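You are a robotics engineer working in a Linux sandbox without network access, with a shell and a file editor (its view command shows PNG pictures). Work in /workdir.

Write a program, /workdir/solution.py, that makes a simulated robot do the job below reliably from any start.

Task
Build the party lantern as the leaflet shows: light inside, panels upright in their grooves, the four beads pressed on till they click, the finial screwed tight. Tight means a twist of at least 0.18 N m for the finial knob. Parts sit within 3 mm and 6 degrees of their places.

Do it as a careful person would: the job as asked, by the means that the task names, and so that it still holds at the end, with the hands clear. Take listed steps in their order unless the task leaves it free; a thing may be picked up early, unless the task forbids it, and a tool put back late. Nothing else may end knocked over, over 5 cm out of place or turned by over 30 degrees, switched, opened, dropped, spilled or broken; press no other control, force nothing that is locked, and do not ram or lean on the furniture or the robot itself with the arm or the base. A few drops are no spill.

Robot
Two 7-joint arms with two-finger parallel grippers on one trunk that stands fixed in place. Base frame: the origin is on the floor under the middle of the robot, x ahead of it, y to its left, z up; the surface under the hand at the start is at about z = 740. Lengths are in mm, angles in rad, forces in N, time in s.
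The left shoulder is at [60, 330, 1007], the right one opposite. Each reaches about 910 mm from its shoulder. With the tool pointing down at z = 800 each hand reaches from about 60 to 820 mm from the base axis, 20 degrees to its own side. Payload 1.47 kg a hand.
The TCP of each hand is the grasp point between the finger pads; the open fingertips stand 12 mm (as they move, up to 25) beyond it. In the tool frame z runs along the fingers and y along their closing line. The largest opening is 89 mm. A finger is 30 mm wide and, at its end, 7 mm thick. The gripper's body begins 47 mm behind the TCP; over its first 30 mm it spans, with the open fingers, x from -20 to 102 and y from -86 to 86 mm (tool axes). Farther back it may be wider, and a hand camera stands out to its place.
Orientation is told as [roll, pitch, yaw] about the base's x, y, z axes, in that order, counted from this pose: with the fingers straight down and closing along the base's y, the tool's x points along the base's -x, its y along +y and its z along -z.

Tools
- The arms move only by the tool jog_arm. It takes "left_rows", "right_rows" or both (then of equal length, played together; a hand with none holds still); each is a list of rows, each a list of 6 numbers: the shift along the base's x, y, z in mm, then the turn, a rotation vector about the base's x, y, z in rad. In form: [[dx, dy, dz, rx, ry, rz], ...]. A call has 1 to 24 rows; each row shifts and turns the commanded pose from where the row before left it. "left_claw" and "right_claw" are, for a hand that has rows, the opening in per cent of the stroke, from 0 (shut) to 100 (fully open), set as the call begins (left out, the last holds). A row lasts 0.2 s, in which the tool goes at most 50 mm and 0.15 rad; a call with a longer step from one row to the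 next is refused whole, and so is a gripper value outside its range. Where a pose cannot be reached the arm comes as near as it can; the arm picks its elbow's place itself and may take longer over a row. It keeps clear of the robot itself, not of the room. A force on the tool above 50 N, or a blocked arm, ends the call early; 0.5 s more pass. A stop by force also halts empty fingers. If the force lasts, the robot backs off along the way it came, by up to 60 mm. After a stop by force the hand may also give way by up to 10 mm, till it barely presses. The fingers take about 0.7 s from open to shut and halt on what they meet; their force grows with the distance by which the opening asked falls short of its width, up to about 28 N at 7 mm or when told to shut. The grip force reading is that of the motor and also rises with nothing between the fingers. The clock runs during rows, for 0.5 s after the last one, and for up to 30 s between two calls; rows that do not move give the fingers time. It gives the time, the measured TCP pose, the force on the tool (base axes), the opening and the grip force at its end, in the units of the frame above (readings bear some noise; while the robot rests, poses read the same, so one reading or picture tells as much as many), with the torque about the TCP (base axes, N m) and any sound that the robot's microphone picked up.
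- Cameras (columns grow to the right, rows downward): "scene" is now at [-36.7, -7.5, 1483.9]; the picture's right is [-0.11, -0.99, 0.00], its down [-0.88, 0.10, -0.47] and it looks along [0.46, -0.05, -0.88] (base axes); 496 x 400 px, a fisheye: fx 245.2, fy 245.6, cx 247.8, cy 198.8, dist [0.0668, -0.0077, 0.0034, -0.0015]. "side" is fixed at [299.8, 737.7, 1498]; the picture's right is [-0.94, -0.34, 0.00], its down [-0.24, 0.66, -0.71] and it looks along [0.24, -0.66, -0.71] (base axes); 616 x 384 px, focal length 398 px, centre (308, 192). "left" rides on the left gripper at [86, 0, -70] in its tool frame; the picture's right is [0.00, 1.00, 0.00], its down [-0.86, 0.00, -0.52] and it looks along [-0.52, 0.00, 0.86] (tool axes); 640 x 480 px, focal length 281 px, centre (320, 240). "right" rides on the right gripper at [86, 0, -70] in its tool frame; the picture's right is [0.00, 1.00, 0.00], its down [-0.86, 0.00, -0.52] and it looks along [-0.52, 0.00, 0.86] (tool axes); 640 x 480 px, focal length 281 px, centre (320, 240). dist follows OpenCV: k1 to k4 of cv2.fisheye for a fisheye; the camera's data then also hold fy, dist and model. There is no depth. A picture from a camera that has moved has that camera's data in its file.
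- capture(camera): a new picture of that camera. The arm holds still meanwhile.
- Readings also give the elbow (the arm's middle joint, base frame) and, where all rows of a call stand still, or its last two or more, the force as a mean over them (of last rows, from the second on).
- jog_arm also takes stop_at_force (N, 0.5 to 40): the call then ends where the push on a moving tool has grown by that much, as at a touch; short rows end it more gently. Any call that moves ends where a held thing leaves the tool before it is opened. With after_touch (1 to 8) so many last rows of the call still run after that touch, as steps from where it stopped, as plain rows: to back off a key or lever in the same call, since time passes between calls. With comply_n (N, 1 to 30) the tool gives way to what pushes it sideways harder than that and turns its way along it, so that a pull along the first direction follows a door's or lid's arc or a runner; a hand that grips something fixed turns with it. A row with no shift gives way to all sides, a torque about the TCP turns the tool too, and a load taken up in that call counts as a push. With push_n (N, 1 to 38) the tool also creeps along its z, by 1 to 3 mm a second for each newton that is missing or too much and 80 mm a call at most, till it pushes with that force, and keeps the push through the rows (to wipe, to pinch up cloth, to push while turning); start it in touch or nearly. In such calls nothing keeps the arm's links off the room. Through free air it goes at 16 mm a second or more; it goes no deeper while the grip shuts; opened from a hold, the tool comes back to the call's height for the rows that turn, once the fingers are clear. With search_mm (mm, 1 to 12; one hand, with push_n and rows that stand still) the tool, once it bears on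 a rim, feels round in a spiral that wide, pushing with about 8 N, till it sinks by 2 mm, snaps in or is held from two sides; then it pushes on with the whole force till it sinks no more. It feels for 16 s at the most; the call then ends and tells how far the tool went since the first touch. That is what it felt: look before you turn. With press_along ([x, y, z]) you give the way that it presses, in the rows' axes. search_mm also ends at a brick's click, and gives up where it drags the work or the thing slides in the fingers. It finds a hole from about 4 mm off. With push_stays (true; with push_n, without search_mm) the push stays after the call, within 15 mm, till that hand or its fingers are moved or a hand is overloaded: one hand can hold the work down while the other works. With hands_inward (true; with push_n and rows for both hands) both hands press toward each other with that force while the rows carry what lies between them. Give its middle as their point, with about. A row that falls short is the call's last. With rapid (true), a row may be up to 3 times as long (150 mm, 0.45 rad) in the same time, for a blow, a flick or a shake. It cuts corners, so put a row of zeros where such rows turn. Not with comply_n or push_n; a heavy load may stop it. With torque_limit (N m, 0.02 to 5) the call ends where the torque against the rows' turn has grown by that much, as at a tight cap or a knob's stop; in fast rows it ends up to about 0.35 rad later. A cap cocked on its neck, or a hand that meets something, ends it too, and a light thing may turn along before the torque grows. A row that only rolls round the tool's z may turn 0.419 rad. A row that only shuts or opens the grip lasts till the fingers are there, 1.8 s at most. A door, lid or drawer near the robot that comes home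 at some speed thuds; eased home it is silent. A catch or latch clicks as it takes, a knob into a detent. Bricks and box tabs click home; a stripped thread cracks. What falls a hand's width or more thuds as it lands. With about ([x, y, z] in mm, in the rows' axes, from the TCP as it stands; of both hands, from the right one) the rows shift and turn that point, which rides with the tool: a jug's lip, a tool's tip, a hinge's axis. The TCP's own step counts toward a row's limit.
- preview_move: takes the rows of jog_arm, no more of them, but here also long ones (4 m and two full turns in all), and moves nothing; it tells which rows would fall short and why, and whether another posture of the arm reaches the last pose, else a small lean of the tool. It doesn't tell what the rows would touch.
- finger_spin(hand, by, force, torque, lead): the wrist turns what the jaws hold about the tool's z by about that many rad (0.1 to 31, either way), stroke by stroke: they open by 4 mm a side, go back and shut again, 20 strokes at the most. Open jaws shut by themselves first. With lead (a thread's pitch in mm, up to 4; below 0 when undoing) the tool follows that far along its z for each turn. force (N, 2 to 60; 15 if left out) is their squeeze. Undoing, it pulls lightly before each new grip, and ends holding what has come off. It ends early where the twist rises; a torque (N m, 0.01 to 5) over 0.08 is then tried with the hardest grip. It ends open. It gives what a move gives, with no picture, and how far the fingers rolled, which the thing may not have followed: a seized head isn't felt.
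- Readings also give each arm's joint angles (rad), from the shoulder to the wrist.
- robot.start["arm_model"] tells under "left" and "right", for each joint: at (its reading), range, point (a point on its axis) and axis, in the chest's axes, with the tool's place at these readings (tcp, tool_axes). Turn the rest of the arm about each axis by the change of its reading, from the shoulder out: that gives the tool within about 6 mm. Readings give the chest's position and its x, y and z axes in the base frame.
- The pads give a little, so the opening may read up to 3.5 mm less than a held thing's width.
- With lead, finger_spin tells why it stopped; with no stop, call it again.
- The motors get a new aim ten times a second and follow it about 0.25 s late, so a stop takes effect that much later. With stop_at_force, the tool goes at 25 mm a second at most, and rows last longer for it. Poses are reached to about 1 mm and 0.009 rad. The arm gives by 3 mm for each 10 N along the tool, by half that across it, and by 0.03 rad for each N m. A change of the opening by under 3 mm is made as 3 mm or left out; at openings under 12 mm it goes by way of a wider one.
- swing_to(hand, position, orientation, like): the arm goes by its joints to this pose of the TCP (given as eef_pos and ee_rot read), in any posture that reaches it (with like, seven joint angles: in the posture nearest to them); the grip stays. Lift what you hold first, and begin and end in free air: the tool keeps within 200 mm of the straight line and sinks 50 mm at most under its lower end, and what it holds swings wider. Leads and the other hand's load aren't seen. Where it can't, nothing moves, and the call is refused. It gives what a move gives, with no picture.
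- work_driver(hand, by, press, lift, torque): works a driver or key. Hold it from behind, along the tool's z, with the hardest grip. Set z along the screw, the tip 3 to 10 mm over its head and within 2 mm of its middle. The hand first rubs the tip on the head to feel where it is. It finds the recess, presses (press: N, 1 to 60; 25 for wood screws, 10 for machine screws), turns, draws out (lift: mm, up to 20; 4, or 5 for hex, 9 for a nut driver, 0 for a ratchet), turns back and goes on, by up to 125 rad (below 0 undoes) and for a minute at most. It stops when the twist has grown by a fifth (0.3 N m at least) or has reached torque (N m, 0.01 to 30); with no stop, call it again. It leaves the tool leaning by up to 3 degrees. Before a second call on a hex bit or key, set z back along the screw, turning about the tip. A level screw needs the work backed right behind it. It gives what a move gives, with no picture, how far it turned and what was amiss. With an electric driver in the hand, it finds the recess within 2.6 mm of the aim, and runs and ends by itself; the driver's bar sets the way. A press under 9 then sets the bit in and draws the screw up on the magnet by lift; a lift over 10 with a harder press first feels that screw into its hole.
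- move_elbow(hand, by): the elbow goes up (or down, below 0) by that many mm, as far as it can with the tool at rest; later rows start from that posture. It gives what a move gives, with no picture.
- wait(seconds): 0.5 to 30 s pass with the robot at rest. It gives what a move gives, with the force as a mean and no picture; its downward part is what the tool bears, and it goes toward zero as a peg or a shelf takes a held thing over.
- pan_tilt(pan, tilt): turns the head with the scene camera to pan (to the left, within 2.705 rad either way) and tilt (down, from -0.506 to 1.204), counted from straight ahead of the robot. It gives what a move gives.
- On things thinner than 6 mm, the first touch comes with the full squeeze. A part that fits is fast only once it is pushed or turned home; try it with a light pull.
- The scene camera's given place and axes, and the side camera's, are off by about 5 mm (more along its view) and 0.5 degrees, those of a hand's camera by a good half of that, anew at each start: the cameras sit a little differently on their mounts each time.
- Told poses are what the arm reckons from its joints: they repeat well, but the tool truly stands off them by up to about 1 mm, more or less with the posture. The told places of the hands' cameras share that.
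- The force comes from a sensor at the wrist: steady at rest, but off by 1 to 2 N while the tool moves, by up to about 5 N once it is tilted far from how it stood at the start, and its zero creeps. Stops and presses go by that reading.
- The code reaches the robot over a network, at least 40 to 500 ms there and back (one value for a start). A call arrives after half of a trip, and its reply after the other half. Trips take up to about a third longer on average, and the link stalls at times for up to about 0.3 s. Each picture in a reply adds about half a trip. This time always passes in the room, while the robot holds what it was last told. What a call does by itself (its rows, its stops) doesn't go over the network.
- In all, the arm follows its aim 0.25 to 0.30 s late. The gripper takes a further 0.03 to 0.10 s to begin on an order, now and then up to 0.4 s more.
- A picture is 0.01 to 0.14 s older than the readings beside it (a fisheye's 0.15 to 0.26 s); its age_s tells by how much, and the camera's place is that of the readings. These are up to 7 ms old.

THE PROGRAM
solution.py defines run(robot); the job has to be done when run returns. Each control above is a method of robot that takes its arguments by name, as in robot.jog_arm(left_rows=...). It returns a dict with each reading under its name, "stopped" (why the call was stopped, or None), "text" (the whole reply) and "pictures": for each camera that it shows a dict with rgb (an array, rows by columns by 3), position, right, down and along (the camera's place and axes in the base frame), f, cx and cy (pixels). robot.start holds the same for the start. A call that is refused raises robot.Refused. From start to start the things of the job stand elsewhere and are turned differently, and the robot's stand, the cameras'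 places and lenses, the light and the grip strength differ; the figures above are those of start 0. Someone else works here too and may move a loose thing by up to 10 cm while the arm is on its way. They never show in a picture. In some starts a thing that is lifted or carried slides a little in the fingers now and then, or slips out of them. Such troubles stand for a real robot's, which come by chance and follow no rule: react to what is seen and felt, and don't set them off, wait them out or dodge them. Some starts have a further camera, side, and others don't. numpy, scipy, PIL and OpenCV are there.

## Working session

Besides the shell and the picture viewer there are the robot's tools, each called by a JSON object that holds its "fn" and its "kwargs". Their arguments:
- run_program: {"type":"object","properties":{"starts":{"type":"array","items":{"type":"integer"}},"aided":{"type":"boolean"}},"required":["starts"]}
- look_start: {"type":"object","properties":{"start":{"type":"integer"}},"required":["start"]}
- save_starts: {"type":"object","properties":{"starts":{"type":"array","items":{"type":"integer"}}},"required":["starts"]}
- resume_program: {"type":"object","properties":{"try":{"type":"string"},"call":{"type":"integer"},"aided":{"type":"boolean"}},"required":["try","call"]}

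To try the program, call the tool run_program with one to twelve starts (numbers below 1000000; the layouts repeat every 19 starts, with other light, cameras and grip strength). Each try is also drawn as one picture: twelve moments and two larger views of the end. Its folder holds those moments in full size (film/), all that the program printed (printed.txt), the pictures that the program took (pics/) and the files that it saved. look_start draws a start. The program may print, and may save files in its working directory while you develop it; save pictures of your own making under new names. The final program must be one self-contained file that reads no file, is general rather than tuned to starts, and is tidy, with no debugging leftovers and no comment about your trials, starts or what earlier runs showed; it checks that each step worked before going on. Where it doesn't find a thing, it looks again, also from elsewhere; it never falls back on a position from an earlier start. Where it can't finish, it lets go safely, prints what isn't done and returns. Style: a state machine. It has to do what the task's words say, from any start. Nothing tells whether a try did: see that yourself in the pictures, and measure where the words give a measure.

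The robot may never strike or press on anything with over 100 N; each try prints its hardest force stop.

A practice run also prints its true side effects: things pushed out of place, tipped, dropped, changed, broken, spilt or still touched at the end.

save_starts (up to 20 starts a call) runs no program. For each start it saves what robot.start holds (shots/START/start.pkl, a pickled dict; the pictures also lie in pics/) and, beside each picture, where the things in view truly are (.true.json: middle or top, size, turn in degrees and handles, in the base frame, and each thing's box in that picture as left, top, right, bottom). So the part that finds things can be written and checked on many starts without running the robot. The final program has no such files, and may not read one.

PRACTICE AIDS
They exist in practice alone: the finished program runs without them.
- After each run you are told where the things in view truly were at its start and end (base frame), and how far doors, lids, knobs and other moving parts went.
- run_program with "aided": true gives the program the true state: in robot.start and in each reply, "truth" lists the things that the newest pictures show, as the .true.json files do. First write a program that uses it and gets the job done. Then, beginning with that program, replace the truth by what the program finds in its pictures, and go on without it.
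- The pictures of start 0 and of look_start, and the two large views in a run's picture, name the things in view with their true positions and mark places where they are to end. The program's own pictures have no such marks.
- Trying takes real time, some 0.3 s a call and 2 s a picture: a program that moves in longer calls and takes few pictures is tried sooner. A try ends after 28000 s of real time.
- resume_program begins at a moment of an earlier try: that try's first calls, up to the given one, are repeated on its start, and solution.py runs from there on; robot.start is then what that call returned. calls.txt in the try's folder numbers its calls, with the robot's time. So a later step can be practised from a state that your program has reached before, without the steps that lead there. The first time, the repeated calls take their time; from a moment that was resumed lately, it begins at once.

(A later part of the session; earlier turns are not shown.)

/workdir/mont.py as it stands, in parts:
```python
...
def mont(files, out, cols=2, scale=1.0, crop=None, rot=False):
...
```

```bash
cd /workdir; ls runs; grep -h '^t[01]' runs/00[456]*/printed.txt; grep -h raw runs/004*/printed.txt | cut -c1-200
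```

```text
002_start0
003_start3
004_start16
004_start2
004_start4
t0 1798448798.3035626
t1 1798448984.7613575
t0 1798448797.8920052
t1 1798449023.6577506
t0 1798448790.0528302
t1 1798449004.5578272
raw [0 0 0 0 0 0] moved [0. 0. 0.] [0. 0. 0.] at [ 399.9  298.5 1000.9] [0.005, -0.002, 1.0] dt 1.0 [-0.1, 0.2, -0.1] None
raw [0.5 0.  0.  0.  0.  0. ] moved [0. 0. 0.] [0. 0. 0.] at [ 399.9  298.5 1000.9] [0.005, -0.002, 1.0] dt 1.6 [-0.2, 0.2, -0.2] None
raw [0.5 0.  0.  0.  0.  0. ] moved [1.3 0.3 0. ] [-0.002  0.001 -0.   ] at [ 401.2  298.8 1000.9] [0.005, 0.0, 1.0] dt 0.8 [-0.1, 0.3, -0.2] None
raw [-0.5  0.   0.   0.   0.   0. ] moved [-1.4  0.7  0. ] [ 0.002 -0.001  0.   ] at [ 399.8  299.5 1000.9] [0.005, -0.002, 1.0] dt 0.8 [-0.2, 0.6, -0.4] None
raw [0.  0.3 0.  0.  0.  0. ] moved [ 0.1  0.1 -0.1] [0. 0. 0.] at [ 399.9  299.6 1000.8] [0.005, -0.002, 1.0] dt 0.8 [0.1, 0.3, -0.5] None
raw [0.  0.3 0.  0.  0.  0. ] moved [0. 0. 0.] [0. 0. 0.] at [ 399.9  299.6 1000.8] [0.005, -0.002, 1.0] dt 0.8 [-0.1, 0.5, -0.2] None
raw [ 0.  -0.6  0.   0.   0.   0. ] moved [0. 0. 0.] [0. 0. 0.] at [ 399.9  299.6 1000.8] [0.005, -0.002, 1.0] dt 0.8 [0.1, 0.4, -0.9] None
raw [0.    0.    0.    0.004 0.    0.   ] moved [0. 0. 0.] [0. 0. 0.] at [ 399.9  299.6 1000.8] [0.005, -0.002, 1.0] dt 0.8 [0.1, 0.5, -0.2] None
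raw [ 0.     0.     0.    -0.004  0.     0.   ] moved [0. 0. 0.] [0. 0. 0.] at [ 399.9  299.6 1000.8] [0.005, -0.002, 1.0] dt 0.9 [-0.2, 0.3, -0.6] None
raw [  0   0 -60   0   0   0] moved [  0.   -0.8 -59.9] [-0.002  0.001 -0.   ] at [399.9 298.8 940.9] [0.005, 0.0, 1.0] dt 1.3 [-0.2, -0.4, 0.0] None
raw [0 0 0 0 0 0] moved [0.2 0.2 0.2] [ 0.002 -0.001  0.   ] at [400.1 299.  941.1] [0.005, -0.002, 1.0] dt 0.9 [0.1, -0.2, -0.2] None
raw [ 0  0 60  0  0  0] moved [ 0.   0.2 60.2] [-0.001 -0.003 -0.   ] at [ 400.1  299.2 1001.3] [0.002, -0.003, 1.0] dt 1.2 [-0.3, 0.0, -0.2] None
raw [0 0 0 0 0 0] moved [-0.4  0.  -0.6] [-0.002  0.001  0.   ] at [ 399.7  299.2 1000.7] [0.002, -0.001, 1.0] dt 0.8 [0.2, 0.2, -0.1] None
raw [150   0   0   0   0   0] moved [ 1.503e+02 -6.000e-01 -1.000e-01] [0.002 0.005 0.   ] at [ 550.   298.6 1000.6] [0.007, 0.0, 1.0] dt 1.2 [-0.1, 0.2, 0.0] None
raw [0 0 0 0 0 0] moved [-0.2  0.4  0.3] [-0.001 -0.005 -0.   ] at [ 549.8  299.  1000.9] [0.002, -0.002, 1.0] dt 0.8 [0.1, 0.4, -0.5] None
raw [-150    0    0    0    0    0] moved [-1.496e+02  1.000e-01 -6.000e-01] [ 0.002 -0.001  0.   ] at [ 400.2  299.1 1000.3] [0.002, -0.004, 1.0] dt 1.4 [0.2, -0.1, 0.0] None
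raw [0 0 0 0 0 0] moved [0.1 0.2 0.1] [-0.002  0.001 -0.   ] at [ 400.3  299.3 1000.4] [0.002, -0.002, 1.0] dt 0.8 [0.2, 0.2, -0.1] None
raw [  0   0 -20   0   0   0] moved [  0.1   0.3 -19.9] [0.001 0.001 0.   ] at [400.4 299.6 980.5] [0.003, -0.002, 1.0] dt 1.4 [-0.4, 0.0, -0.2] None
raw [ 0  0 20  0  0  0] moved [-0.3 -0.2 20.6] [-0.001 -0.001 -0.   ] at [ 400.1  299.4 1001.1] [0.002, -0.002, 1.0] dt 1.4 [0.2, 0.2, -0.4] None
raw [0.  0.  0.  0.  0.  1.2] moved [-0.2  0.2 -0.4] [-0.     0.002  1.206] at [ 399.9  299.6 1000.7] [0.004, -0.002, 2.206] dt 1.2 [0.4, 0.0, -0.4] None
raw [ 0.   0.   0.   0.   0.  -1.2] moved [ 0.1 -0.3  0.1] [ 0.002 -0.004 -1.206] at [ 400.   299.3 1000.8] [0.0, -0.004, 1.0] dt 1.3 [0.2, -0.2, -0.6] None
raw [0 0 0 0 0 0] moved [0. 0. 0.] [0. 0. 0.] at [399.1 300.1 999.6] [-0.004, 0.0, 1.002] dt 1.6 [-0.1, -0.1, -0.1] None
raw [0.5 0.  0.  0.  0.  0. ] moved [ 1.  -0.1 -0.2] [0. 0. 0.] at [400.1 300.  999.4] [-0.004, 0.0, 1.002] dt 1.1 [0.0, -0.1, 0.1] None
raw [0.5 0.  0.  0.  0.  0. ] moved [0.  0.  0.1] [0. 0. 0.] at [400.1 300.  999.5] [-0.004, 0.0, 1.002] dt 1.0 [-0.1, 0.0, 0.1] None
raw [-0.5  0.   0.   0.   0.   0. ] moved [0. 0. 0.] [0. 0. 0.] at [400.1 300.  999.5] [-0.004, 0.0, 1.002] dt 1.1 [-0.1, 0.1, 0.2] None
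raw [0.  0.3 0.  0.  0.  0. ] moved [0. 0. 0.] [0. 0. 0.] at [400.1 300.  999.5] [-0.004, 0.0, 1.002] dt 1.1 [0.1, 0.1, 0.1] None
raw [0.  0.3 0.  0.  0.  0. ] moved [0. 0. 0.] [0. 0. 0.] at [400.1 300.  999.5] [-0.004, 0.0, 1.002] dt 1.1 [0.0, 0.0, 0.1] None
raw [ 0.  -0.6  0.   0.   0.   0. ] moved [0. 0. 0.] [0. 0. 0.] at [400.1 300.  999.5] [-0.004, 0.0, 1.002] dt 1.1 [0.0, 0.1, 0.3] None
raw [0.    0.    0.    0.004 0.    0.   ] moved [ 0.  -0.1  0. ] [0.009 0.001 0.   ] at [400.1 299.9 999.5] [0.002, -0.007, 1.002] dt 1.0 [0.0, -0.1, 0.4] None
raw [ 0.     0.     0.    -0.004  0.     0.   ] moved [0. 0. 0.] [-0.001 -0.002 -0.   ] at [400.1 299.9 999.5] [0.0, -0.007, 1.002] dt 1.1 [0.2, 0.0, 0.7] None
raw [  0   0 -60   0   0   0] moved [ -0.7  -0.1 -60.1] [0.001 0.002 0.   ] at [399.4 299.8 939.4] [0.002, -0.007, 1.002] dt 1.4 [-0.1, 0.0, -0.1] None
raw [0 0 0 0 0 0] moved [ 0.  -0.2  0.3] [-0.001 -0.002 -0.   ] at [399.4 299.6 939.7] [0.0, -0.007, 1.002] dt 1.1 [0.1, -0.1, 0.0] None
raw [ 0  0 60  0  0  0] moved [ 1.4  0.3 59.3] [0.001 0.002 0.   ] at [400.8 299.9 999. ] [0.002, -0.007, 1.002] dt 2.3 [0.3, 0.2, 0.2] None
raw [0 0 0 0 0 0] moved [0. 0. 0.] [-0.001 -0.002 -0.   ] at [400.8 299.9 999. ] [0.0, -0.007, 1.002] dt 1.0 [0.1, 0.4, 0.1] None
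raw [150   0   0   0   0   0] moved [150.5   0.8   0.4] [-0.008  0.008 -0.002] at [551.3 300.7 999.4] [0.002, 0.004, 1.0] dt 1.5 [-0.1, -0.1, 0.6] None
raw [0 0 0 0 0 0] moved [-0.1 -0.9 -0.2] [ 0.001 -0.003  0.   ] at [551.2 299.8 999.2] [0.0, 0.002, 1.0] dt 1.1 [-0.2, -0.2, 0.2] None
raw [-150    0    0    0    0    0] moved [-150.3   -0.2    0.5] [-0.001 -0.002  0.   ] at [400.9 299.6 999.7] [-0.002, 0.002, 1.0] dt 1.8 [-0.1, 0.0, 0.1] None
raw [0 0 0 0 0 0] moved [ 0.   0.  -0.1] [ 0.001  0.002 -0.   ] at [400.9 299.6 999.6] [0.0, 0.002, 1.0] dt 1.0 [0.1, 0.0, -0.1] None
raw [  0   0 -20   0   0   0] moved [  0.4   0.4 -20.2] [0.    0.    0.002] at [401.3 300.  979.4] [0.0, 0.002, 1.002] dt 1.7 [0.4, -0.1, 0.1] None
raw [ 0  0 20  0  0  0] moved [-0.4  0.1 20.2] [-0.    -0.002 -0.002] at [400.9 300.1 999.6] [-0.002, 0.001, 1.0] dt 1.7 [-0.1, 0.1, -0.1] None
raw [0.  0.  0.  0.  0.  1.2] moved [0.3 0.1 0. ] [1.000e-03 2.000e-03 1.201e+00] at [401.2 300.2 999.6] [0.0, 0.0, 2.201] dt 1.4 [-0.1, 0.0, 0.0] None
raw [ 0.   0.   0.   0.   0.  -1.2] moved [-0.2 -0.4 -0.1] [-0.002 -0.002 -1.208] at [401.  299.8 999.5] [-0.002, 0.002, 0.993] dt 1.5 [0.2, 0.0, 0.4] None
raw [0 0 0 0 0 0] moved [0. 0. 0.] [0. 0. 0.] at [ 400.4  299.9 1000.5] [0.007, -0.005, 1.003] dt 1.2 [0.0, -0.6, 0.4] None
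raw [0.5 0.  0.  0.  0.  0. ] moved [0. 0. 0.] [0. 0. 0.] at [ 400.4  299.9 1000.5] [0.007, -0.005, 1.003] dt 0.9 [0.0, -0.7, 0.4] None
raw [0.5 0.  0.  0.  0.  0. ] moved [1.  0.  0.1] [0. 0. 0.] at [ 401.4  299.9 1000.6] [0.007, -0.005, 1.003] dt 1.0 [0.0, -0.5, 0.5] None
raw [-0.5  0.   0.   0.   0.   0. ] moved [-0.8  0.2  0. ] [0. 0. 0.] at [ 400.6  300.1 1000.6] [0.007, -0.005, 1.003] dt 0.9 [0.1, -0.4, 0.5] None
raw [0.  0.3 0.  0.  0.  0. ] moved [0.  0.1 0. ] [0. 0. 0.] at [ 400.6  300.2 1000.6] [0.007, -0.005, 1.003] dt 1.0 [-0.1, -0.3, 0.2] None
raw [0.  0.3 0.  0.  0.  0. ] moved [0.1 1.1 0.1] [0. 0. 0.] at [ 400.7  301.3 1000.7] [0.007, -0.005, 1.003] dt 0.9 [-0.2, -0.5, 0.0] None
raw [ 0.  -0.6  0.   0.   0.   0. ] moved [-0.1 -1.5 -0.2] [0. 0. 0.] at [ 400.6  299.8 1000.5] [0.007, -0.005, 1.003] dt 0.9 [-0.5, -0.3, 0.4] None
raw [0.    0.    0.    0.004 0.    0.   ] moved [ 0.   0.4 -0.9] [0. 0. 0.] at [400.6 300.2 999.6] [0.007, -0.005, 1.003] dt 0.9 [-0.1, -0.1, 0.1] None
raw [ 0.     0.     0.    -0.004  0.     0.   ] moved [0. 0. 0.] [0. 0. 0.] at [400.6 300.2 999.6] [0.007, -0.005, 1.003] dt 1.0 [-0.4, -0.3, 0.3] None
raw [  0   0 -60   0   0   0] moved [ -0.2   0.  -59.6] [-0.002  0.001 -0.   ] at [400.4 300.2 940. ] [0.007, -0.003, 1.003] dt 1.3 [-0.1, -0.3, 0.1] None
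raw [0 0 0 0 0 0] moved [-0.1 -0.3  0.3] [ 0.002 -0.001  0.   ] at [400.3 299.9 940.3] [0.007, -0.005, 1.003] dt 1.0 [-0.3, -0.4, 0.0] None
raw [ 0  0 60  0  0  0] moved [ 0.6 -0.1 60.2] [-0.001 -0.002  0.001] at [ 400.9  299.8 1000.5] [0.005, -0.005, 1.004] dt 1.4 [-0.3, -0.1, 0.5] None
raw [0 0 0 0 0 0] moved [ 0.  -0.1 -0.1] [0.001 0.002 0.   ] at [ 400.9  299.7 1000.4] [0.007, -0.005, 1.004] dt 1.0 [-0.4, -0.2, 0.1] None
raw [150   0   0   0   0   0] moved [150.3   0.8  -0.4] [-0.008  0.004 -0.   ] at [ 551.2  300.5 1000. ] [0.006, 0.004, 1.004] dt 1.6 [0.2, 0.1, 0.1] None
raw [0 0 0 0 0 0] moved [-0.3 -0.2 -0.2] [-0.001 -0.002  0.   ] at [550.9 300.3 999.8] [0.004, 0.004, 1.004] dt 1.0 [0.0, 0.1, 0.3] None
raw [-150    0    0    0    0    0] moved [-150.2    0.3    0.4] [ 0.005 -0.008 -0.002] at [ 400.7  300.6 1000.2] [0.0, -0.004, 1.002] dt 1.6 [0.4, 0.1, -0.2] None
raw [0 0 0 0 0 0] moved [0.5 0.1 0. ] [-0.001  0.003  0.   ] at [ 401.2  300.7 1000.2] [0.002, -0.002, 1.002] dt 1.0 [-0.2, 0.2, -0.6] None
raw [  0   0 -20   0   0   0] moved [ -0.7  -0.4 -20.8] [0.001 0.002 0.002] at [400.5 300.3 979.4] [0.004, -0.002, 1.004] dt 1.5 [-0.6, -0.1, 0.1] None
raw [ 0  0 20  0  0  0] moved [ 0.3  0.2 20.6] [-0.001 -0.002 -0.002] at [ 400.8  300.5 1000. ] [0.002, -0.002, 1.002] dt 1.6 [-0.1, -0.1, 0.1] None
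raw [0.  0.  0.  0.  0.  1.2] moved [ 0.1 -0.1  0.1] [0.002 0.002 1.202] at [ 400.9  300.4 1000.1] [0.004, -0.004, 2.204] dt 1.3 [0.0, 0.1, 0.3] None
raw [ 0.   0.   0.   0.   0.  -1.2] moved [-0.4  0.2 -0.3] [-1.000e-03 -2.000e-03 -1.206e+00] at [400.5 300.6 999.8] [0.002, -0.003, 0.998] dt 1.3 [-0.3, -0.3, -0.3] None
```

```bash
cd /workdir; python3 - <<'EOF'
import pickle,numpy as np,cv2
from mont import mont
ims=[]
for s in (2,16):
    L=pickle.load(open(f'runs/004_start{s}/log.pkl','rb'))
    print([(i,l[0],l[1]) for i,l in enumerate(L)])
    for i in (3,7,9):
        im=L[i][2]['rgb'][::-1,::-1]
        ims.append(im[0:210,40:340] if i==3 else im[0:210,170:470])
mont([(255*(i/255.)**0.6).astype('u1') for i in ims],'v/a.png',3,2.1)
EOF
```

```text
[(0, 'start', 'left'), (1, 'start', 'right'), (2, 'base', 'left'), (3, 'base', 'left'), (4, 'base', 'left'), (5, 'base', 'left'), (6, 'own70', 'left'), (7, 'own45', 'left'), (8, 'own22', 'left'), (9, 'own5', 'left'), (10, 'base', 'right'), (11, 'base', 'right'), (12, 'base', 'right'), (13, 'base', 'right')]
[(0, 'start', 'left'), (1, 'start', 'right'), (2, 'base', 'left'), (3, 'base', 'left'), (4, 'base', 'left'), (5, 'base', 'left'), (6, 'own70', 'left'), (7, 'own45', 'left'), (8, 'own22', 'left'), (9, 'own5', 'left'), (10, 'base', 'right'), (11, 'base', 'right'), (12, 'base', 'right'), (13, 'base', 'right')]
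```

View /workdir/v/a.png

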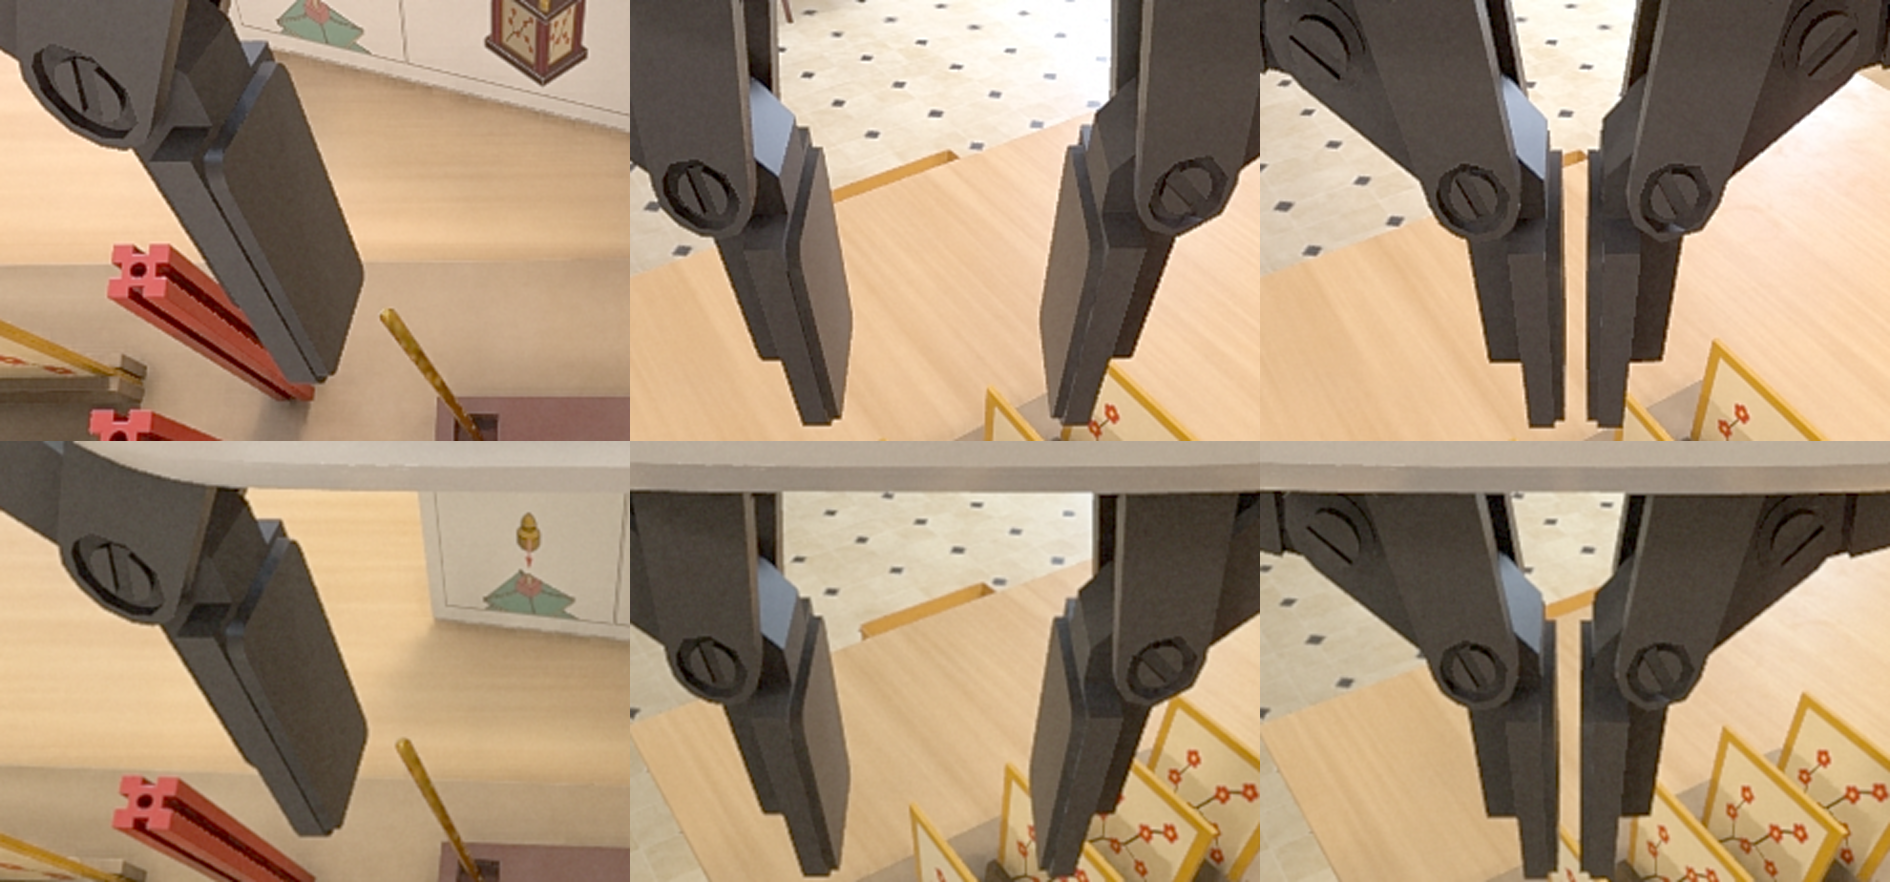

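```bash
cd /workdir; cat > colstat.py <<'EOF'
import pickle,json,glob,numpy as np,cv2,sys
np.set_printoptions(suppress=True,linewidth=200,precision=2)
from mont import mont
ims=[]
for s in range(19):
    d=pickle.load(open(f'shots/{s}/start.pkl','rb'))
    for h in ('left','right'):
        im=d['pictures'][h]['rgb'].astype('f4')+6
        im=cv2.GaussianBlur(im,(0,0),0.8)
        a=np.log(im[...,0]/im[...,1]); b=np.log(im[...,1]/im[...,2])
        H=np.histogram2d(b[130:330].ravel(),a[130:330].ravel(),bins=[150,180],range=[[-.5,2.5],[-1.5,2.1]])[0]
        v=(255*np.log1p(H)/np.log1p(1500)).clip(0,255).astype('u1')
        v=cv2.applyColorMap(v,cv2.COLORMAP_INFERNO)[...,::-1].copy()
        for k in np.arange(-1.5,2.1,.5): v[::3,int((k+1.5)*50)]=(0,255,0) if k==0 else (0,90,200)
        for k in np.arange(-.5,2.5,.5): v[int((k+.5)*50),::3]=(0,255,0) if k==0 else (0,90,200)
        cv2.putText(v,f'{s}{h[0]}',(2,140),0,.4,(255,255,255))
        ims.append(v)
mont(ims,'v/a.png',8,1.3)
EOF
python3 colstat.py
```

```text
(no output)
```

View /workdir/v/a.png

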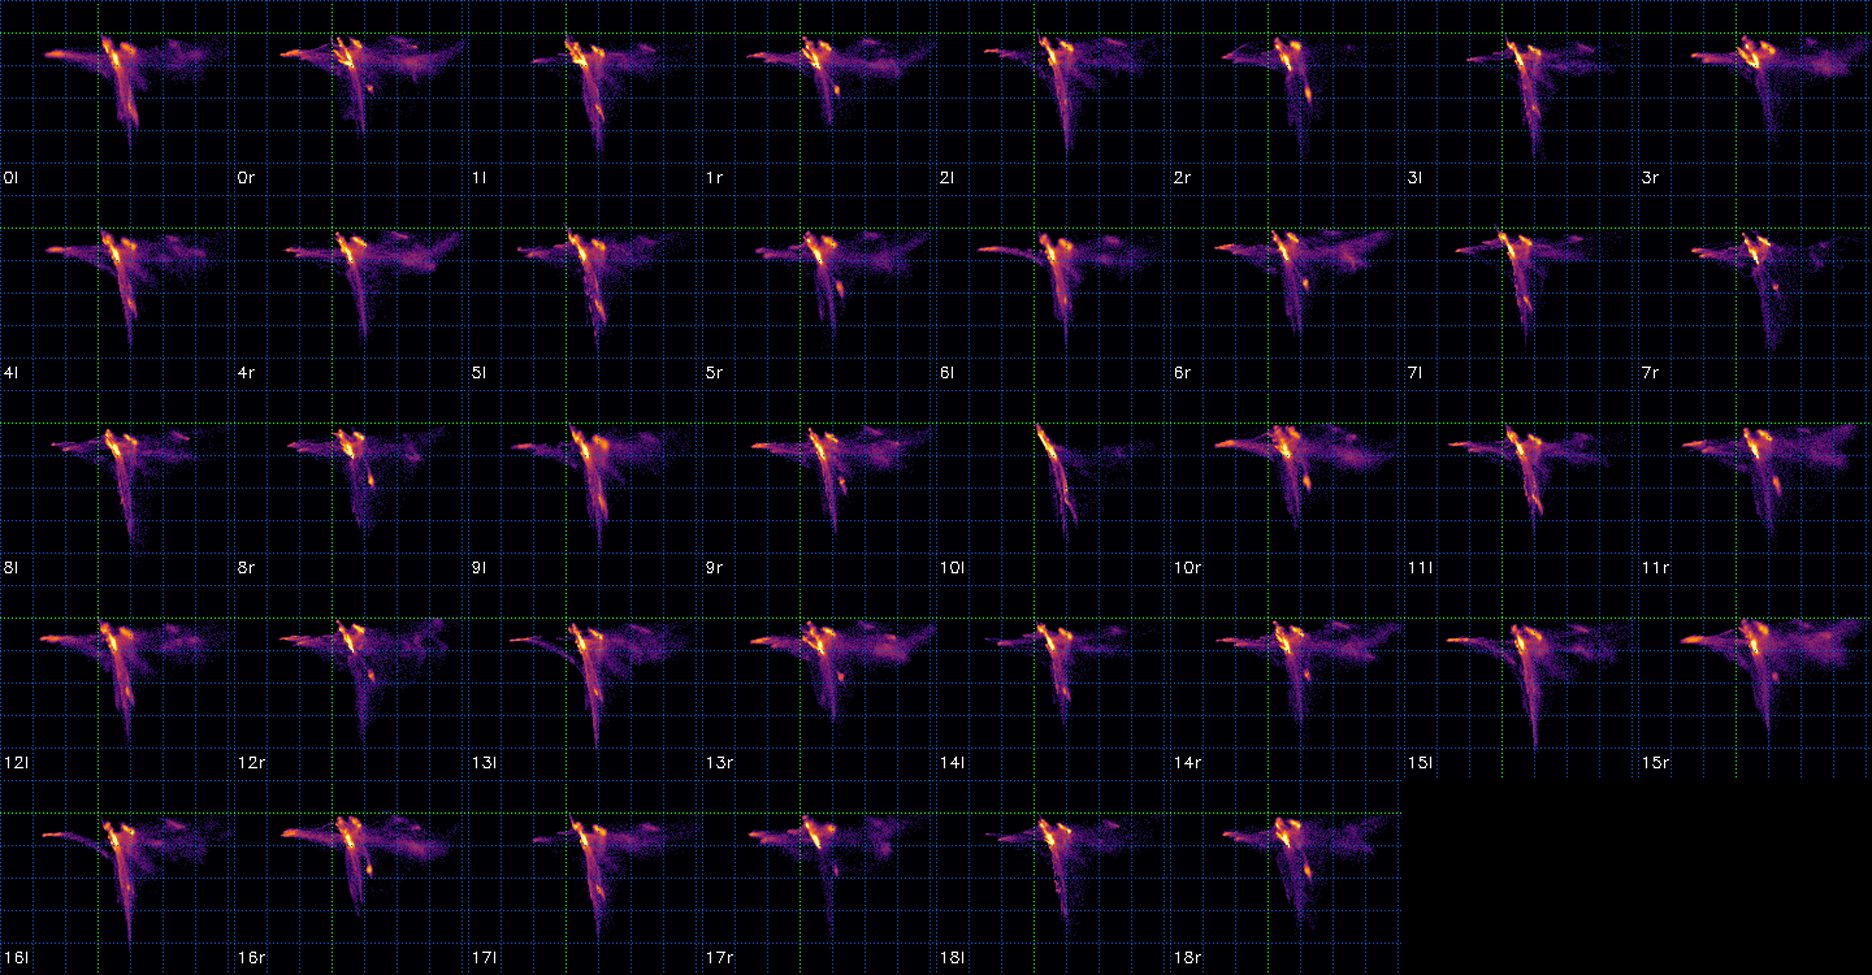

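```bash
mkdir -p /workdir/src; cd /workdir/src; cat > a_head.py <<'EOF'
"""Builds the party lantern in the order of its leaflet.

Lengths are in mm and angles in rad.  A pose is a 4x4 matrix; a part's own frame has
its origin in the middle of its foot and z along its axis.
"""
import math

import cv2
import numpy as np
from scipy.spatial import ConvexHull
from scipy.spatial.transform import Rotation

# ------------------------------------------------------------------ poses

X, Y, Z = np.eye(3)
DOWN = np.diag([-1.0, 1.0, -1.0])       # the tool's axes with the fingers straight down
QUARTER = math.pi / 2


def unit(v):
    return np.asarray(v, float) / (np.linalg.norm(v) + 1e-12)


def turn(vector):
    return cv2.Rodrigues(np.asarray(vector, float))[0]


def turn_of(matrix):
    return Rotation.from_matrix(matrix).as_rotvec()


def pose(position=(0, 0, 0), axes=None):
    result = np.eye(4)
    result[:3, 3] = position
    if axes is not None:
        result[:3, :3] = axes
    return result


def inverse(p):
    return pose(-p[:3, :3].T @ p[:3, 3], p[:3, :3].T)


def apply(p, points):
    return np.asarray(points, float) @ p[:3, :3].T + p[:3, 3]


def shifted(p, shift):
    return pose(p[:3, 3] + shift, p[:3, :3])


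def nudged(p, step, axes=np.eye(3)):
    """The pose shifted by step[:3] and turned about its origin by step[3:6], both in axes."""
    return pose(p[:3, 3] + axes @ step[:3], turn(axes @ step[3:6]) @ p[:3, :3])


def upright(position, yaw=0.0):
    return pose(position, turn(Z * yaw))


def yaw_of(p):
    return math.atan2(p[1, 0] - p[0, 1], p[0, 0] + p[1, 1])


def tilt_of(p):
    return math.acos(np.clip(p[2, 2], -1, 1))


def wrap(angle, period=2 * math.pi):
    return (angle + period / 2) % period - period / 2


def heading(angle):
    return np.array([math.cos(angle), math.sin(angle), 0.0])


def turn_between(a, b):
    """The shortest turn that takes the direction a to b."""
    axis = np.cross(a, b)
    return turn(unit(axis) * math.atan2(np.linalg.norm(axis), np.dot(a, b)))


def apart(a, b):
    """The level distance of two poses."""
    return float(np.linalg.norm(a[:2, 3] - b[:2, 3]))
EOF
cat > b_shape.py <<'EOF'


# ------------------------------------------------------------------ shapes

TONES = ("red", "green", "gold", "brown", "white", "dark", "any")


def box(x, y, z):
    return [(i, j, k) for i in x for j in y for k in z]


def square(half, z):
    return [(half, half, z), (-half, half, z), (-half, -half, z), (half, -half, z)]


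def circle(radius, z, centre=(0, 0), sides=24):
    return [(centre[0] + radius * math.cos(a), centre[1] + radius * math.sin(a), z)
            for a in np.arange(sides) * 2 * math.pi / sides]


def turned(profile, centre=(0, 0), sides=24):
    return [point for radius, z in profile for point in circle(radius, z, centre, sides)]


class Shape:
    """Convex solids, and sample points on those of their edges that a picture can show."""

    def __init__(self, spacing=2.0):
        self.spacing = spacing
        self.hulls, self.planes, self.tones = [], [], []
        self.edges = np.zeros((0, 14))      # point, tangent, two face normals, tone, is a rim

    def edge(self, a, b, first, second, tone, rim=False):
        a, b = np.asarray(a, float), np.asarray(b, float)
        count = max(1, round(np.linalg.norm(b - a) / self.spacing))
        points = a + (np.arange(count)[:, None] + 0.5) / count * (b - a)
        rest = np.r_[unit(b - a), first, second, TONES.index(tone), rim]
        self.edges = np.vstack([self.edges, np.c_[points, np.tile(rest, (count, 1))]])

    def solid(self, points, tone, outline=True, keep=None):
        """Adds the convex hull of the points; keep(point) tells which edge samples are real."""
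        hull = ConvexHull(np.asarray(points, float))
        self.hulls.append(hull.points[hull.vertices])
        self.planes.append(np.unique(hull.equations.round(5), axis=0))
        self.tones.append(tone)
        before = len(self.edges)
        for face, others in enumerate(hull.neighbors if outline else ()):
            for corner, other in enumerate(others):
                first, second = hull.equations[face, :3], hull.equations[other, :3]
                if other > face and first @ second < 0.99999:
                    a, b = hull.points[np.delete(hull.simplices[face], corner)]
                    self.edge(a, b, first, second, tone)
        if keep is not None:
            real = [True] * before + [keep(row[:3]) for row in self.edges[before:]]
            self.edges = self.edges[real]
        return self

    def rim(self, loop, face, tone):
        """Adds the rim of a hole or a patch; the loop runs anticlockwise about the face's normal."""
        for a, b in zip(loop, loop[1:] + loop[:1]):
            self.edge(a, b, face, unit(np.cross(face, np.subtract(b, a))), tone, True)
        return self

    def finish(self):
        corners = np.vstack(self.hulls)
        self.corners = corners[ConvexHull(corners).vertices]
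        self.middle = (corners.min(0) + corners.max(0)) / 2
        self.radius = float(np.linalg.norm(corners - self.middle, axis=1).max())
        self.balls = [(h.mean(0), np.linalg.norm(h - h.mean(0), axis=1).max()) for h in self.hulls]
        return self

    def hides(self, eye, points):
        """Which of the points lie behind this shape as seen from the eye (own frame)."""
        hidden = np.zeros(len(points), bool)
        rays = points - eye
        squares = (rays * rays).sum(1)
        for planes, (centre, radius) in zip(self.planes, self.balls):
            along = np.clip(rays @ (centre - eye) / squares, 0, 1)
            near = np.linalg.norm(eye + along[:, None] * rays - centre, axis=1) < radius
            near = np.flatnonzero(near & ~hidden)
            if len(near):
                rate = rays[near] @ planes[:, :3].T
                rate[np.abs(rate) < 1e-9] = 1e-9
                hit = -(planes[:, :3] @ eye + planes[:, 3]) / rate
                enter = np.where(rate < 0, hit, 0).max(1)
                leave = np.where(rate > 0, hit, 1).min(1)
                hidden[near] = enter < leave
        return hidden

    def distance(self, points):
        """A lower bound of each point's distance from the shape; below 0 inside (own frame)."""
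        return np.min([(points @ p[:, :3].T + p[:, 3]).max(1) for p in self.planes], axis=0)
EOF
cat > d_picture.py <<'EOF'


# ------------------------------------------------------------------ pictures

def ramp(value, zero, one):
    return np.clip((value - zero) / (one - zero), 0, 1)


def tones_of(rgb):
    """How well each colour fits each of TONES, from 0 to 1, along a new first axis."""
    red, green, blue = (rgb[..., k] + 6.0 for k in range(3))
    a, b = np.log(red / green), np.log(green / blue)
    return np.stack([
        ramp(a, 0.6, 0.9) * ramp(a - b, 0.2, 0.5),
        ramp(a, 0.0, -0.3),
        ramp(b, 0.62, 0.92) * ramp(a, 0.85, 0.62),
        ramp(a - b, 0.04, 0.2) * ramp(a, 1.0, 0.75) * ramp(a, 0.15, 0.28) * ramp(green, 150, 120),
        ramp(a + b, 0.56, 0.4) * ramp(a, -0.15, -0.05) * ramp(green, 85, 125),
        ramp(red, 125, 85) * ramp(np.abs(a) + np.abs(b), 0.6, 0.35),
        np.ones_like(a)])


class Picture:
    """A hand camera's picture with the tool's pose and the fingers' opening at that moment."""

    def __init__(self, shot, tool, mount, opening):
        self.rgb = np.asarray(shot["rgb"], np.float32)
        self.focal = float(shot["f"])
        self.centre = np.array([shot["cx"], shot["cy"]], float) - 0.5
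        self.size = np.array(self.rgb.shape[1::-1])
        self.tool, self.mount, self.opening = tool, mount, opening
        self._tones = None

    @property
    def camera(self):
        return self.tool @ self.mount

    def tone(self, name):
        if self._tones is None:
            self._tones = tones_of(cv2.GaussianBlur(self.rgb, (0, 0), 0.7))
        return self._tones[TONES.index(name)]

    def pixels(self, local):
        """The pixels of points given in the camera's frame."""
        return self.centre + self.focal * local[:, :2] / np.maximum(local[:, 2:], 1.0)

    def project(self, points):
        return self.pixels(apply(inverse(self.camera), np.atleast_2d(points)))

    def shows(self, pixels, margin=3):
        return ((pixels >= margin) & (pixels <= self.size - 1 - margin)).all(1)

    def rays(self, pixels):
        flat = (np.atleast_2d(pixels) - self.centre) / self.focal
        return np.c_[flat, np.ones(len(flat))] @ self.camera[:3, :3].T

    def on_level(self, pixels, z):
        """Where the pixels' rays meet the level z."""
        rays, eye = self.rays(pixels), self.camera[:3, 3]
        return eye + rays * ((z - eye[2]) / np.minimum(rays[:, 2], -1e-3))[:, None]

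    def fingers(self):
        return finger_bodies(self.tool, self.opening)


def visible_edges(picture, shape, at, others):
    """The edge samples of the shape that the picture should show, with pixels and outward normals."""
    to_camera = inverse(picture.camera) @ at
    eye = inverse(to_camera)[:3, 3]
    edges = shape.edges
    view = eye - edges[:, :3]
    view /= np.linalg.norm(view, axis=1, keepdims=True)
    first, second = (view * edges[:, 6:9]).sum(1), (view * edges[:, 9:12]).sum(1)
    rim = edges[:, 13] > 0
    edges = edges[np.where(rim, first > 0.15, first * second < 0)]
    rim = edges[:, 13:] > 0
    local = apply(to_camera, edges[:, :3])
    pixels = picture.pixels(local)
    outward = np.where(rim, edges[:, 9:12], edges[:, 6:9] + edges[:, 9:12])
    tangents = picture.pixels(apply(to_camera, edges[:, :3] + 0.1 * edges[:, 3:6])) - pixels
    lengths = np.linalg.norm(tangents, axis=1)
    normals = tangents[:, ::-1] * (1, -1) / (lengths[:, None] + 1e-9)
    side = picture.pixels(apply(to_camera, edges[:, :3] + 0.1 * outward)) - pixels
    normals *= np.sign((normals * side).sum(1))[:, None]
    good = picture.shows(pixels) & (local[:, 2] > 20) & (lengths * local[:, 2] > 0.02 * picture.focal)
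    lifted = edges[:, :3] + 0.3 * np.where(rim, edges[:, 6:9], outward)
    good[good] = ~shape.hides(eye, lifted[good])
    for other, there in others:
        if good.any():
            to_other = inverse(there) @ at
            good[good] = ~other.hides(apply(to_other, eye), apply(to_other, edges[good, :3]))
    chosen = np.flatnonzero(good)
    cells = np.round(pixels[chosen] / 2).astype(int) @ (1, 4096)
    chosen = chosen[np.unique(cells, return_index=True)[1]]
    return edges[chosen], pixels[chosen], normals[chosen]


def find_edges(picture, edges, pixels, normals, reach):
    """Seeks each edge along its normal; gives how far off it lies and how clear it is (0 to 1)."""
    steps = np.arange(-reach - 3, reach + 3.1, 0.5)
    profile = 0
    for side in (-1.0, 0.0, 1.0):
        spots = (pixels[:, None] + steps[None, :, None] * normals[:, None]
                 + side * (normals[:, ::-1] * (1, -1))[:, None]).astype(np.float32)
        profile = profile + cv2.remap(picture.rgb, spots[..., 0], spots[..., 1], cv2.INTER_LINEAR,
                                      borderMode=cv2.BORDER_REPLICATE) / 3
    rows, count = np.arange(len(edges)), len(steps) - 10
    tone = tones_of(profile)[edges[:, 12].astype(int), rows]

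    def mean(values, shifts):
        return sum(values[:, 5 + k:5 + k + count] for k in shifts) / len(shifts)

    inside, outside = mean(tone, (-2, -3, -4, -5)), mean(tone, (2, 3, 4, 5))
    before, after = mean(profile, (-1, -2)), mean(profile, (1, 2))
    slope = np.linalg.norm((after - before) * (0.55, 0.75, 0.37), axis=2)
    contrast = np.linalg.norm(np.log((after + 12) / (before + 12)), axis=2)
    clear = (0.15 + 0.85 * inside) * contrast / (contrast + 0.25) * (0.55 + 0.45 * (inside - outside))
    peak = np.zeros_like(slope, bool)
    peak[:, 1:-1] = (slope[:, 1:-1] >= slope[:, :-2]) & (slope[:, 1:-1] > slope[:, 2:])
    places = steps[5:5 + count]
    best = (clear * peak * np.exp(-0.5 * (places / reach) ** 2)).argmax(1).clip(1, count - 2)
    left, top, right = (slope[rows, best + k] for k in (-1, 0, 1))
    fine = 0.25 * (left - right) / np.minimum(left - 2 * top + right, -1e-6)
    return places[best] + fine.clip(-0.25, 0.25), (clear * peak)[rows, best]


class Match:
    """The edges of one shape as they were found in one picture."""

    def __init__(self, picture, shape, at, others, reach):
        self.picture = picture
        edges, pixels, self.normals = visible_edges(picture, shape, at, others)
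        self.points = edges[:, :3]
        self.off, clear = np.zeros((2, 0))
        if len(edges):
            self.off, clear = find_edges(picture, edges, pixels, self.normals, reach)
        self.found = pixels + self.off[:, None] * self.normals
        self.weights = ramp(clear, 0.04, 0.3)

    def misses(self, to_camera):
        return ((self.picture.pixels(apply(to_camera, self.points)) - self.found) * self.normals).sum(1)


def solve(misses, weights, start, spread, scale, rounds=3):
    """Robust least squares for parameters that are expected within spread of zero."""
    values = np.array(start, float)
    probes = np.diag(np.minimum(spread, 1.0) * 1e-3)
    for _ in range(rounds):
        now = misses(values)
        slopes = np.array([(misses(values + p) - now) / p.sum() for p in probes]).T * spread
        firm = weights / (1 + (now / scale) ** 2)
        normal = slopes.T @ (slopes * firm[:, None]) + np.eye(len(values))
        values = values - spread * np.linalg.solve(normal, slopes.T @ (firm * now) + values / spread)
    return values


class Fit:
    """A shape's pose fitted to pictures.

    spread tells how far each of its three shifts and three turns (in axes, about pivot)
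    may be from the guess.  support is the share of its visible edges that were found.
    """

    def __init__(self, shape, guess, pictures, spread, axes=np.eye(3), pivot=(0, 0, 0), others=(),
                 reaches=(8, 5, 3, 2)):
        spread = np.r_[spread, 0.25]        # the last: how much too large things look, in pixels
        values = np.zeros(7)
        start, back = guess @ pose(pivot), pose(-np.asarray(pivot, float))
        views = [inverse(picture.camera) for picture in pictures]

        def placed(v):
            return nudged(start, v, axes) @ back

        def misses(v):
            at = placed(v)
            return np.concatenate([m.misses(view @ at) for m, view in zip(matches, views)]) + v[6]

        for reach in reaches:
            matches = [Match(p, shape, placed(values), list(others) + p.fingers(), reach)
                       for p in pictures]
            weights = np.concatenate([m.weights for m in matches])
            if len(weights):
                values = solve(misses, weights, values, spread, 0.3 * reach)
        self.pose, self.count, self.step = placed(values), len(weights), values[:6]
        self.support = 0.0
        if self.count:
            self.support = float(np.mean(ramp(np.abs(misses(values)), 1.3, 0.7) * ramp(weights, 0, 0.4)))
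EOF
cat > c_parts.py <<'EOF'


# ------------------------------------------------------------------ the hand and the kit

def tip_reach(opening):
    """How far the fingertips stand beyond the TCP."""
    return math.sqrt(55.0 ** 2 - (opening / 2 - 9.0) ** 2) - 30.04


def finger_shape(pad=15.0, plate=16.0, inset=1.0, skin=2.0, thick=7.0, inner=0.0, tip=0.0):
    """The finger on the tool's +y side, with the middle of its pad's end at the origin."""
    shape = Shape(1.0)

    def slab(half, faces, end, radius, back):
        arc = [(half - radius + radius * math.cos(a), end - radius + radius * math.sin(a))
               for a in np.linspace(0, QUARTER, 4)] + [(half, back)]
        return [(side * x, y, z) for x, z in arc for side in (-1, 1) for y in faces]

    shape.solid(slab(pad, (inner, skin), tip - inset, 3, -39), "dark", keep=lambda p: p[2] > -35)
    shape.solid(slab(plate, (skin, thick), tip, 4, -40), "dark", keep=lambda p: p[2] > -17)
    shape.solid(box((-9, 9), (7, 14), (-40, -8)), "dark", False)
    shape.solid(box((-18, 18), (2, 20), (-58, -40)), "dark", False)
    shape.solid(box((-18, 18), (2, 20), (-58, -44)) + box((-16, 16), (8, 52), (-90, -62)), "dark", False)
    return shape.finish()


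def finger_bodies(tool, opening):
    return [(FINGER, tool @ upright((0, side * opening / 2, tip_reach(opening)), QUARTER * (1 - side)))
            for side in (1, -1)]


CORNERS = ((1, 1), (-1, 1), (-1, -1), (1, -1))


def base_shape(half=75.0, top=14.0, rod=56.0, radius=2.6, height=146.0, taper=2.0, tip=1.5, socket=10.7,
               ring=22.0, wall=2.0, rise=6.0):
    shape = Shape(3.0).solid(square(half, 0) + square(half, top), "brown")
    for i, j in CORNERS:
        shape.solid(turned([(radius, top), (radius, height - taper), (tip, height)], (i * rod, j * rod), 12),
                    "gold", keep=lambda p: p[2] > top + 5)
        shape.rim([(i * rod + x, j * rod + y, z) for x, y, z in square(socket, top)], Z, "brown")
    shape.solid(turned([(ring, top), (ring, top + rise)]), "gold")
    return shape.finish()


FINGER = finger_shape()
EOF
cd ..; cat > lib.py <<'EOF'
"""development: loads the sources as one module"""
import glob as _g, pickle, json
for _f in sorted(_g.glob('/workdir/src/[a-y]_*.py')): exec(compile(open(_f).read(),_f,'exec'))
np.set_printoptions(suppress=True,linewidth=200,precision=2)
from mont import mont
def told_camera(p): 
    u,_,v=np.linalg.svd(np.c_[p['right'],p['down'],p['along']]); return pose(p['position'],u@v)
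def told_tool(d,h): return pose(d[h+'_eef_pos'],Rotation.from_euler('xyz',d[h+'_ee_rot']).as_matrix()@DOWN)
def load_log(path):
    L=pickle.load(open(path,'rb')); out=[]; M={}
    for n,h,p,d in L: M.setdefault(h,[]).append(inverse(told_tool(d,h))@told_camera(p))
    M={h:pose(np.mean([m[:3,3] for m in ms],0),Rotation.from_matrix([m[:3,:3] for m in ms]).mean().as_matrix()) for h,ms in M.items()}
    for n,h,p,d in L:
        q=Picture(p,told_camera(p)@inverse(M[h]),M[h],d[h+'_opening']); q.name=n; q.hand=h; q.d=d; out.append(q)
    return out
def truth(s):
    T={}
    for t in json.load(open(f'/workdir/shots/{s%19}/pics/000_scene.true.json'))['things']: T.setdefault(t['name'],[]).append(t)
    return T
def draw(pic,items,scale=3,crop=None,gamma=0.7,size=None,found=True):
    """items: (shape,pose[,others])"""
    pts=[]
    ms=[Match(pic,it[0],it[1],(list(it[2]) if len(it)>2 else [])+([] if it[0] is FINGER or getattr(it[0],'isfinger',0) else pic.fingers()),2) for it in items]
    if crop is None:
        u=np.vstack([pic.project(apply(it[1],it[0].corners)) for it in items]); lo=np.maximum(u.min(0)-12,0); hi=np.minimum(u.max(0)+12,pic.size)
        if (hi-lo).min()<5: lo,hi=np.zeros(2),pic.size
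        crop=[int(lo[0]),int(lo[1]),int(hi[0]),int(hi[1])]
    im=pic.rgb[crop[1]:crop[3],crop[0]:crop[2]]
    if size: scale=size/max(im.shape[:2])
    im=cv2.resize((255*(im/255)**gamma).astype('u1'),None,fx=scale,fy=scale,interpolation=cv2.INTER_CUBIC)
    for m in ms:
        for f,n,o,w in zip(m.found,m.normals,m.off,m.weights):
            q=((f-o*n-crop[:2]+.5)*scale-.5)*8
            cv2.circle(im,(int(q[0]),int(q[1])),9,(0,255,255) if abs(o)<1 and w>.2 else (255,0,255),-1,cv2.LINE_AA,3)
    return np.ascontiguousarray(im[::-1,::-1])
EOF
cat > cal1.py <<'EOF'
from lib import *
import time
ims=[]
for s in (2,4,16):
    P=load_log(f'runs/004_start{s}/log.pkl'); t=truth(s)['lantern base'][0]
    B0=upright([*t['centre'][:2],749],math.radians(t['yaw'])); base=base_shape()
    for h in ('left','right'):
        ps=[p for p in P if p.hand==h and p.name in('base','start')]; m0=ps[0].mount
        v=np.zeros(12); spread=np.r_[4,4,10,.01,.01,.01,3,3,.01,1e-5,1e-5,.02]
        for reach in (14,10,7,5,3,2):
            for p in ps: p.mount=nudged(m0,v[:6],m0[:3,:3])
            ms=[Match(p,base,nudged(B0,v[6:]),p.fingers(),reach) for p in ps]
            f=lambda v: np.concatenate([m.misses(inverse(m.picture.tool@nudged(m0,v[:6],m0[:3,:3]))@nudged(B0,v[6:])) for m in ms])
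            v=solve(f,np.concatenate([m.weights for m in ms]),v,spread,.3*reach)
        for p in ps: p.mount=nudged(m0,v[:6],m0[:3,:3])
        print(s,h,v[:3],v[3:6]*1000,v[6:9],v[11]*57.3,np.median(np.abs(f(v))))
        if h=='left':
            ims.append(draw(ps[2],[(base,nudged(B0,v[6:]))],size=630))
            ims.append(draw(ps[2],[(FINGER,a) for _,a in ps[2].fingers()],crop=[400,270,560,430],size=630))
mont(ims[::2]+ims[1::2],'v/a.png',3)
EOF
time python3 cal1.py
```

```text
2 left [-0.6  -4.38  6.65] [-3.27  6.49  7.42] [0.44 0.75 0.  ] 0.4058797906975479 0.6734118147334256
2 right [ 0.51 -3.85 -1.16] [-3.76 -7.77 -8.  ] [0.47 0.89 0.  ] 0.7848513851150166 0.5790098529791344
4 left [ 0.67 -1.27  0.73] [ 1.92 -1.53 -0.86] [ 0.54 -0.65  0.  ] 0.2095493542238529 0.5048694490208472
4 right [-0.13 -2.03  1.7 ] [-0.49 -2.05 -7.  ] [ 0.91 -0.58  0.  ] 0.3661113502900017 0.5629267594835601
16 left [-1.99 -3.25 -0.32] [-3.95  2.06 -3.22] [-0.68  0.15  0.  ] 0.11257204766015211 0.5537463865251335
16 right [-1.   -1.21  4.13] [ 4.05 -0.13 -5.75] [-0.21  1.19  0.  ] 0.19470594128060756 0.5198845737498656
real	0m3.336s
user	0m3.092s
sys	0m0.305s
```

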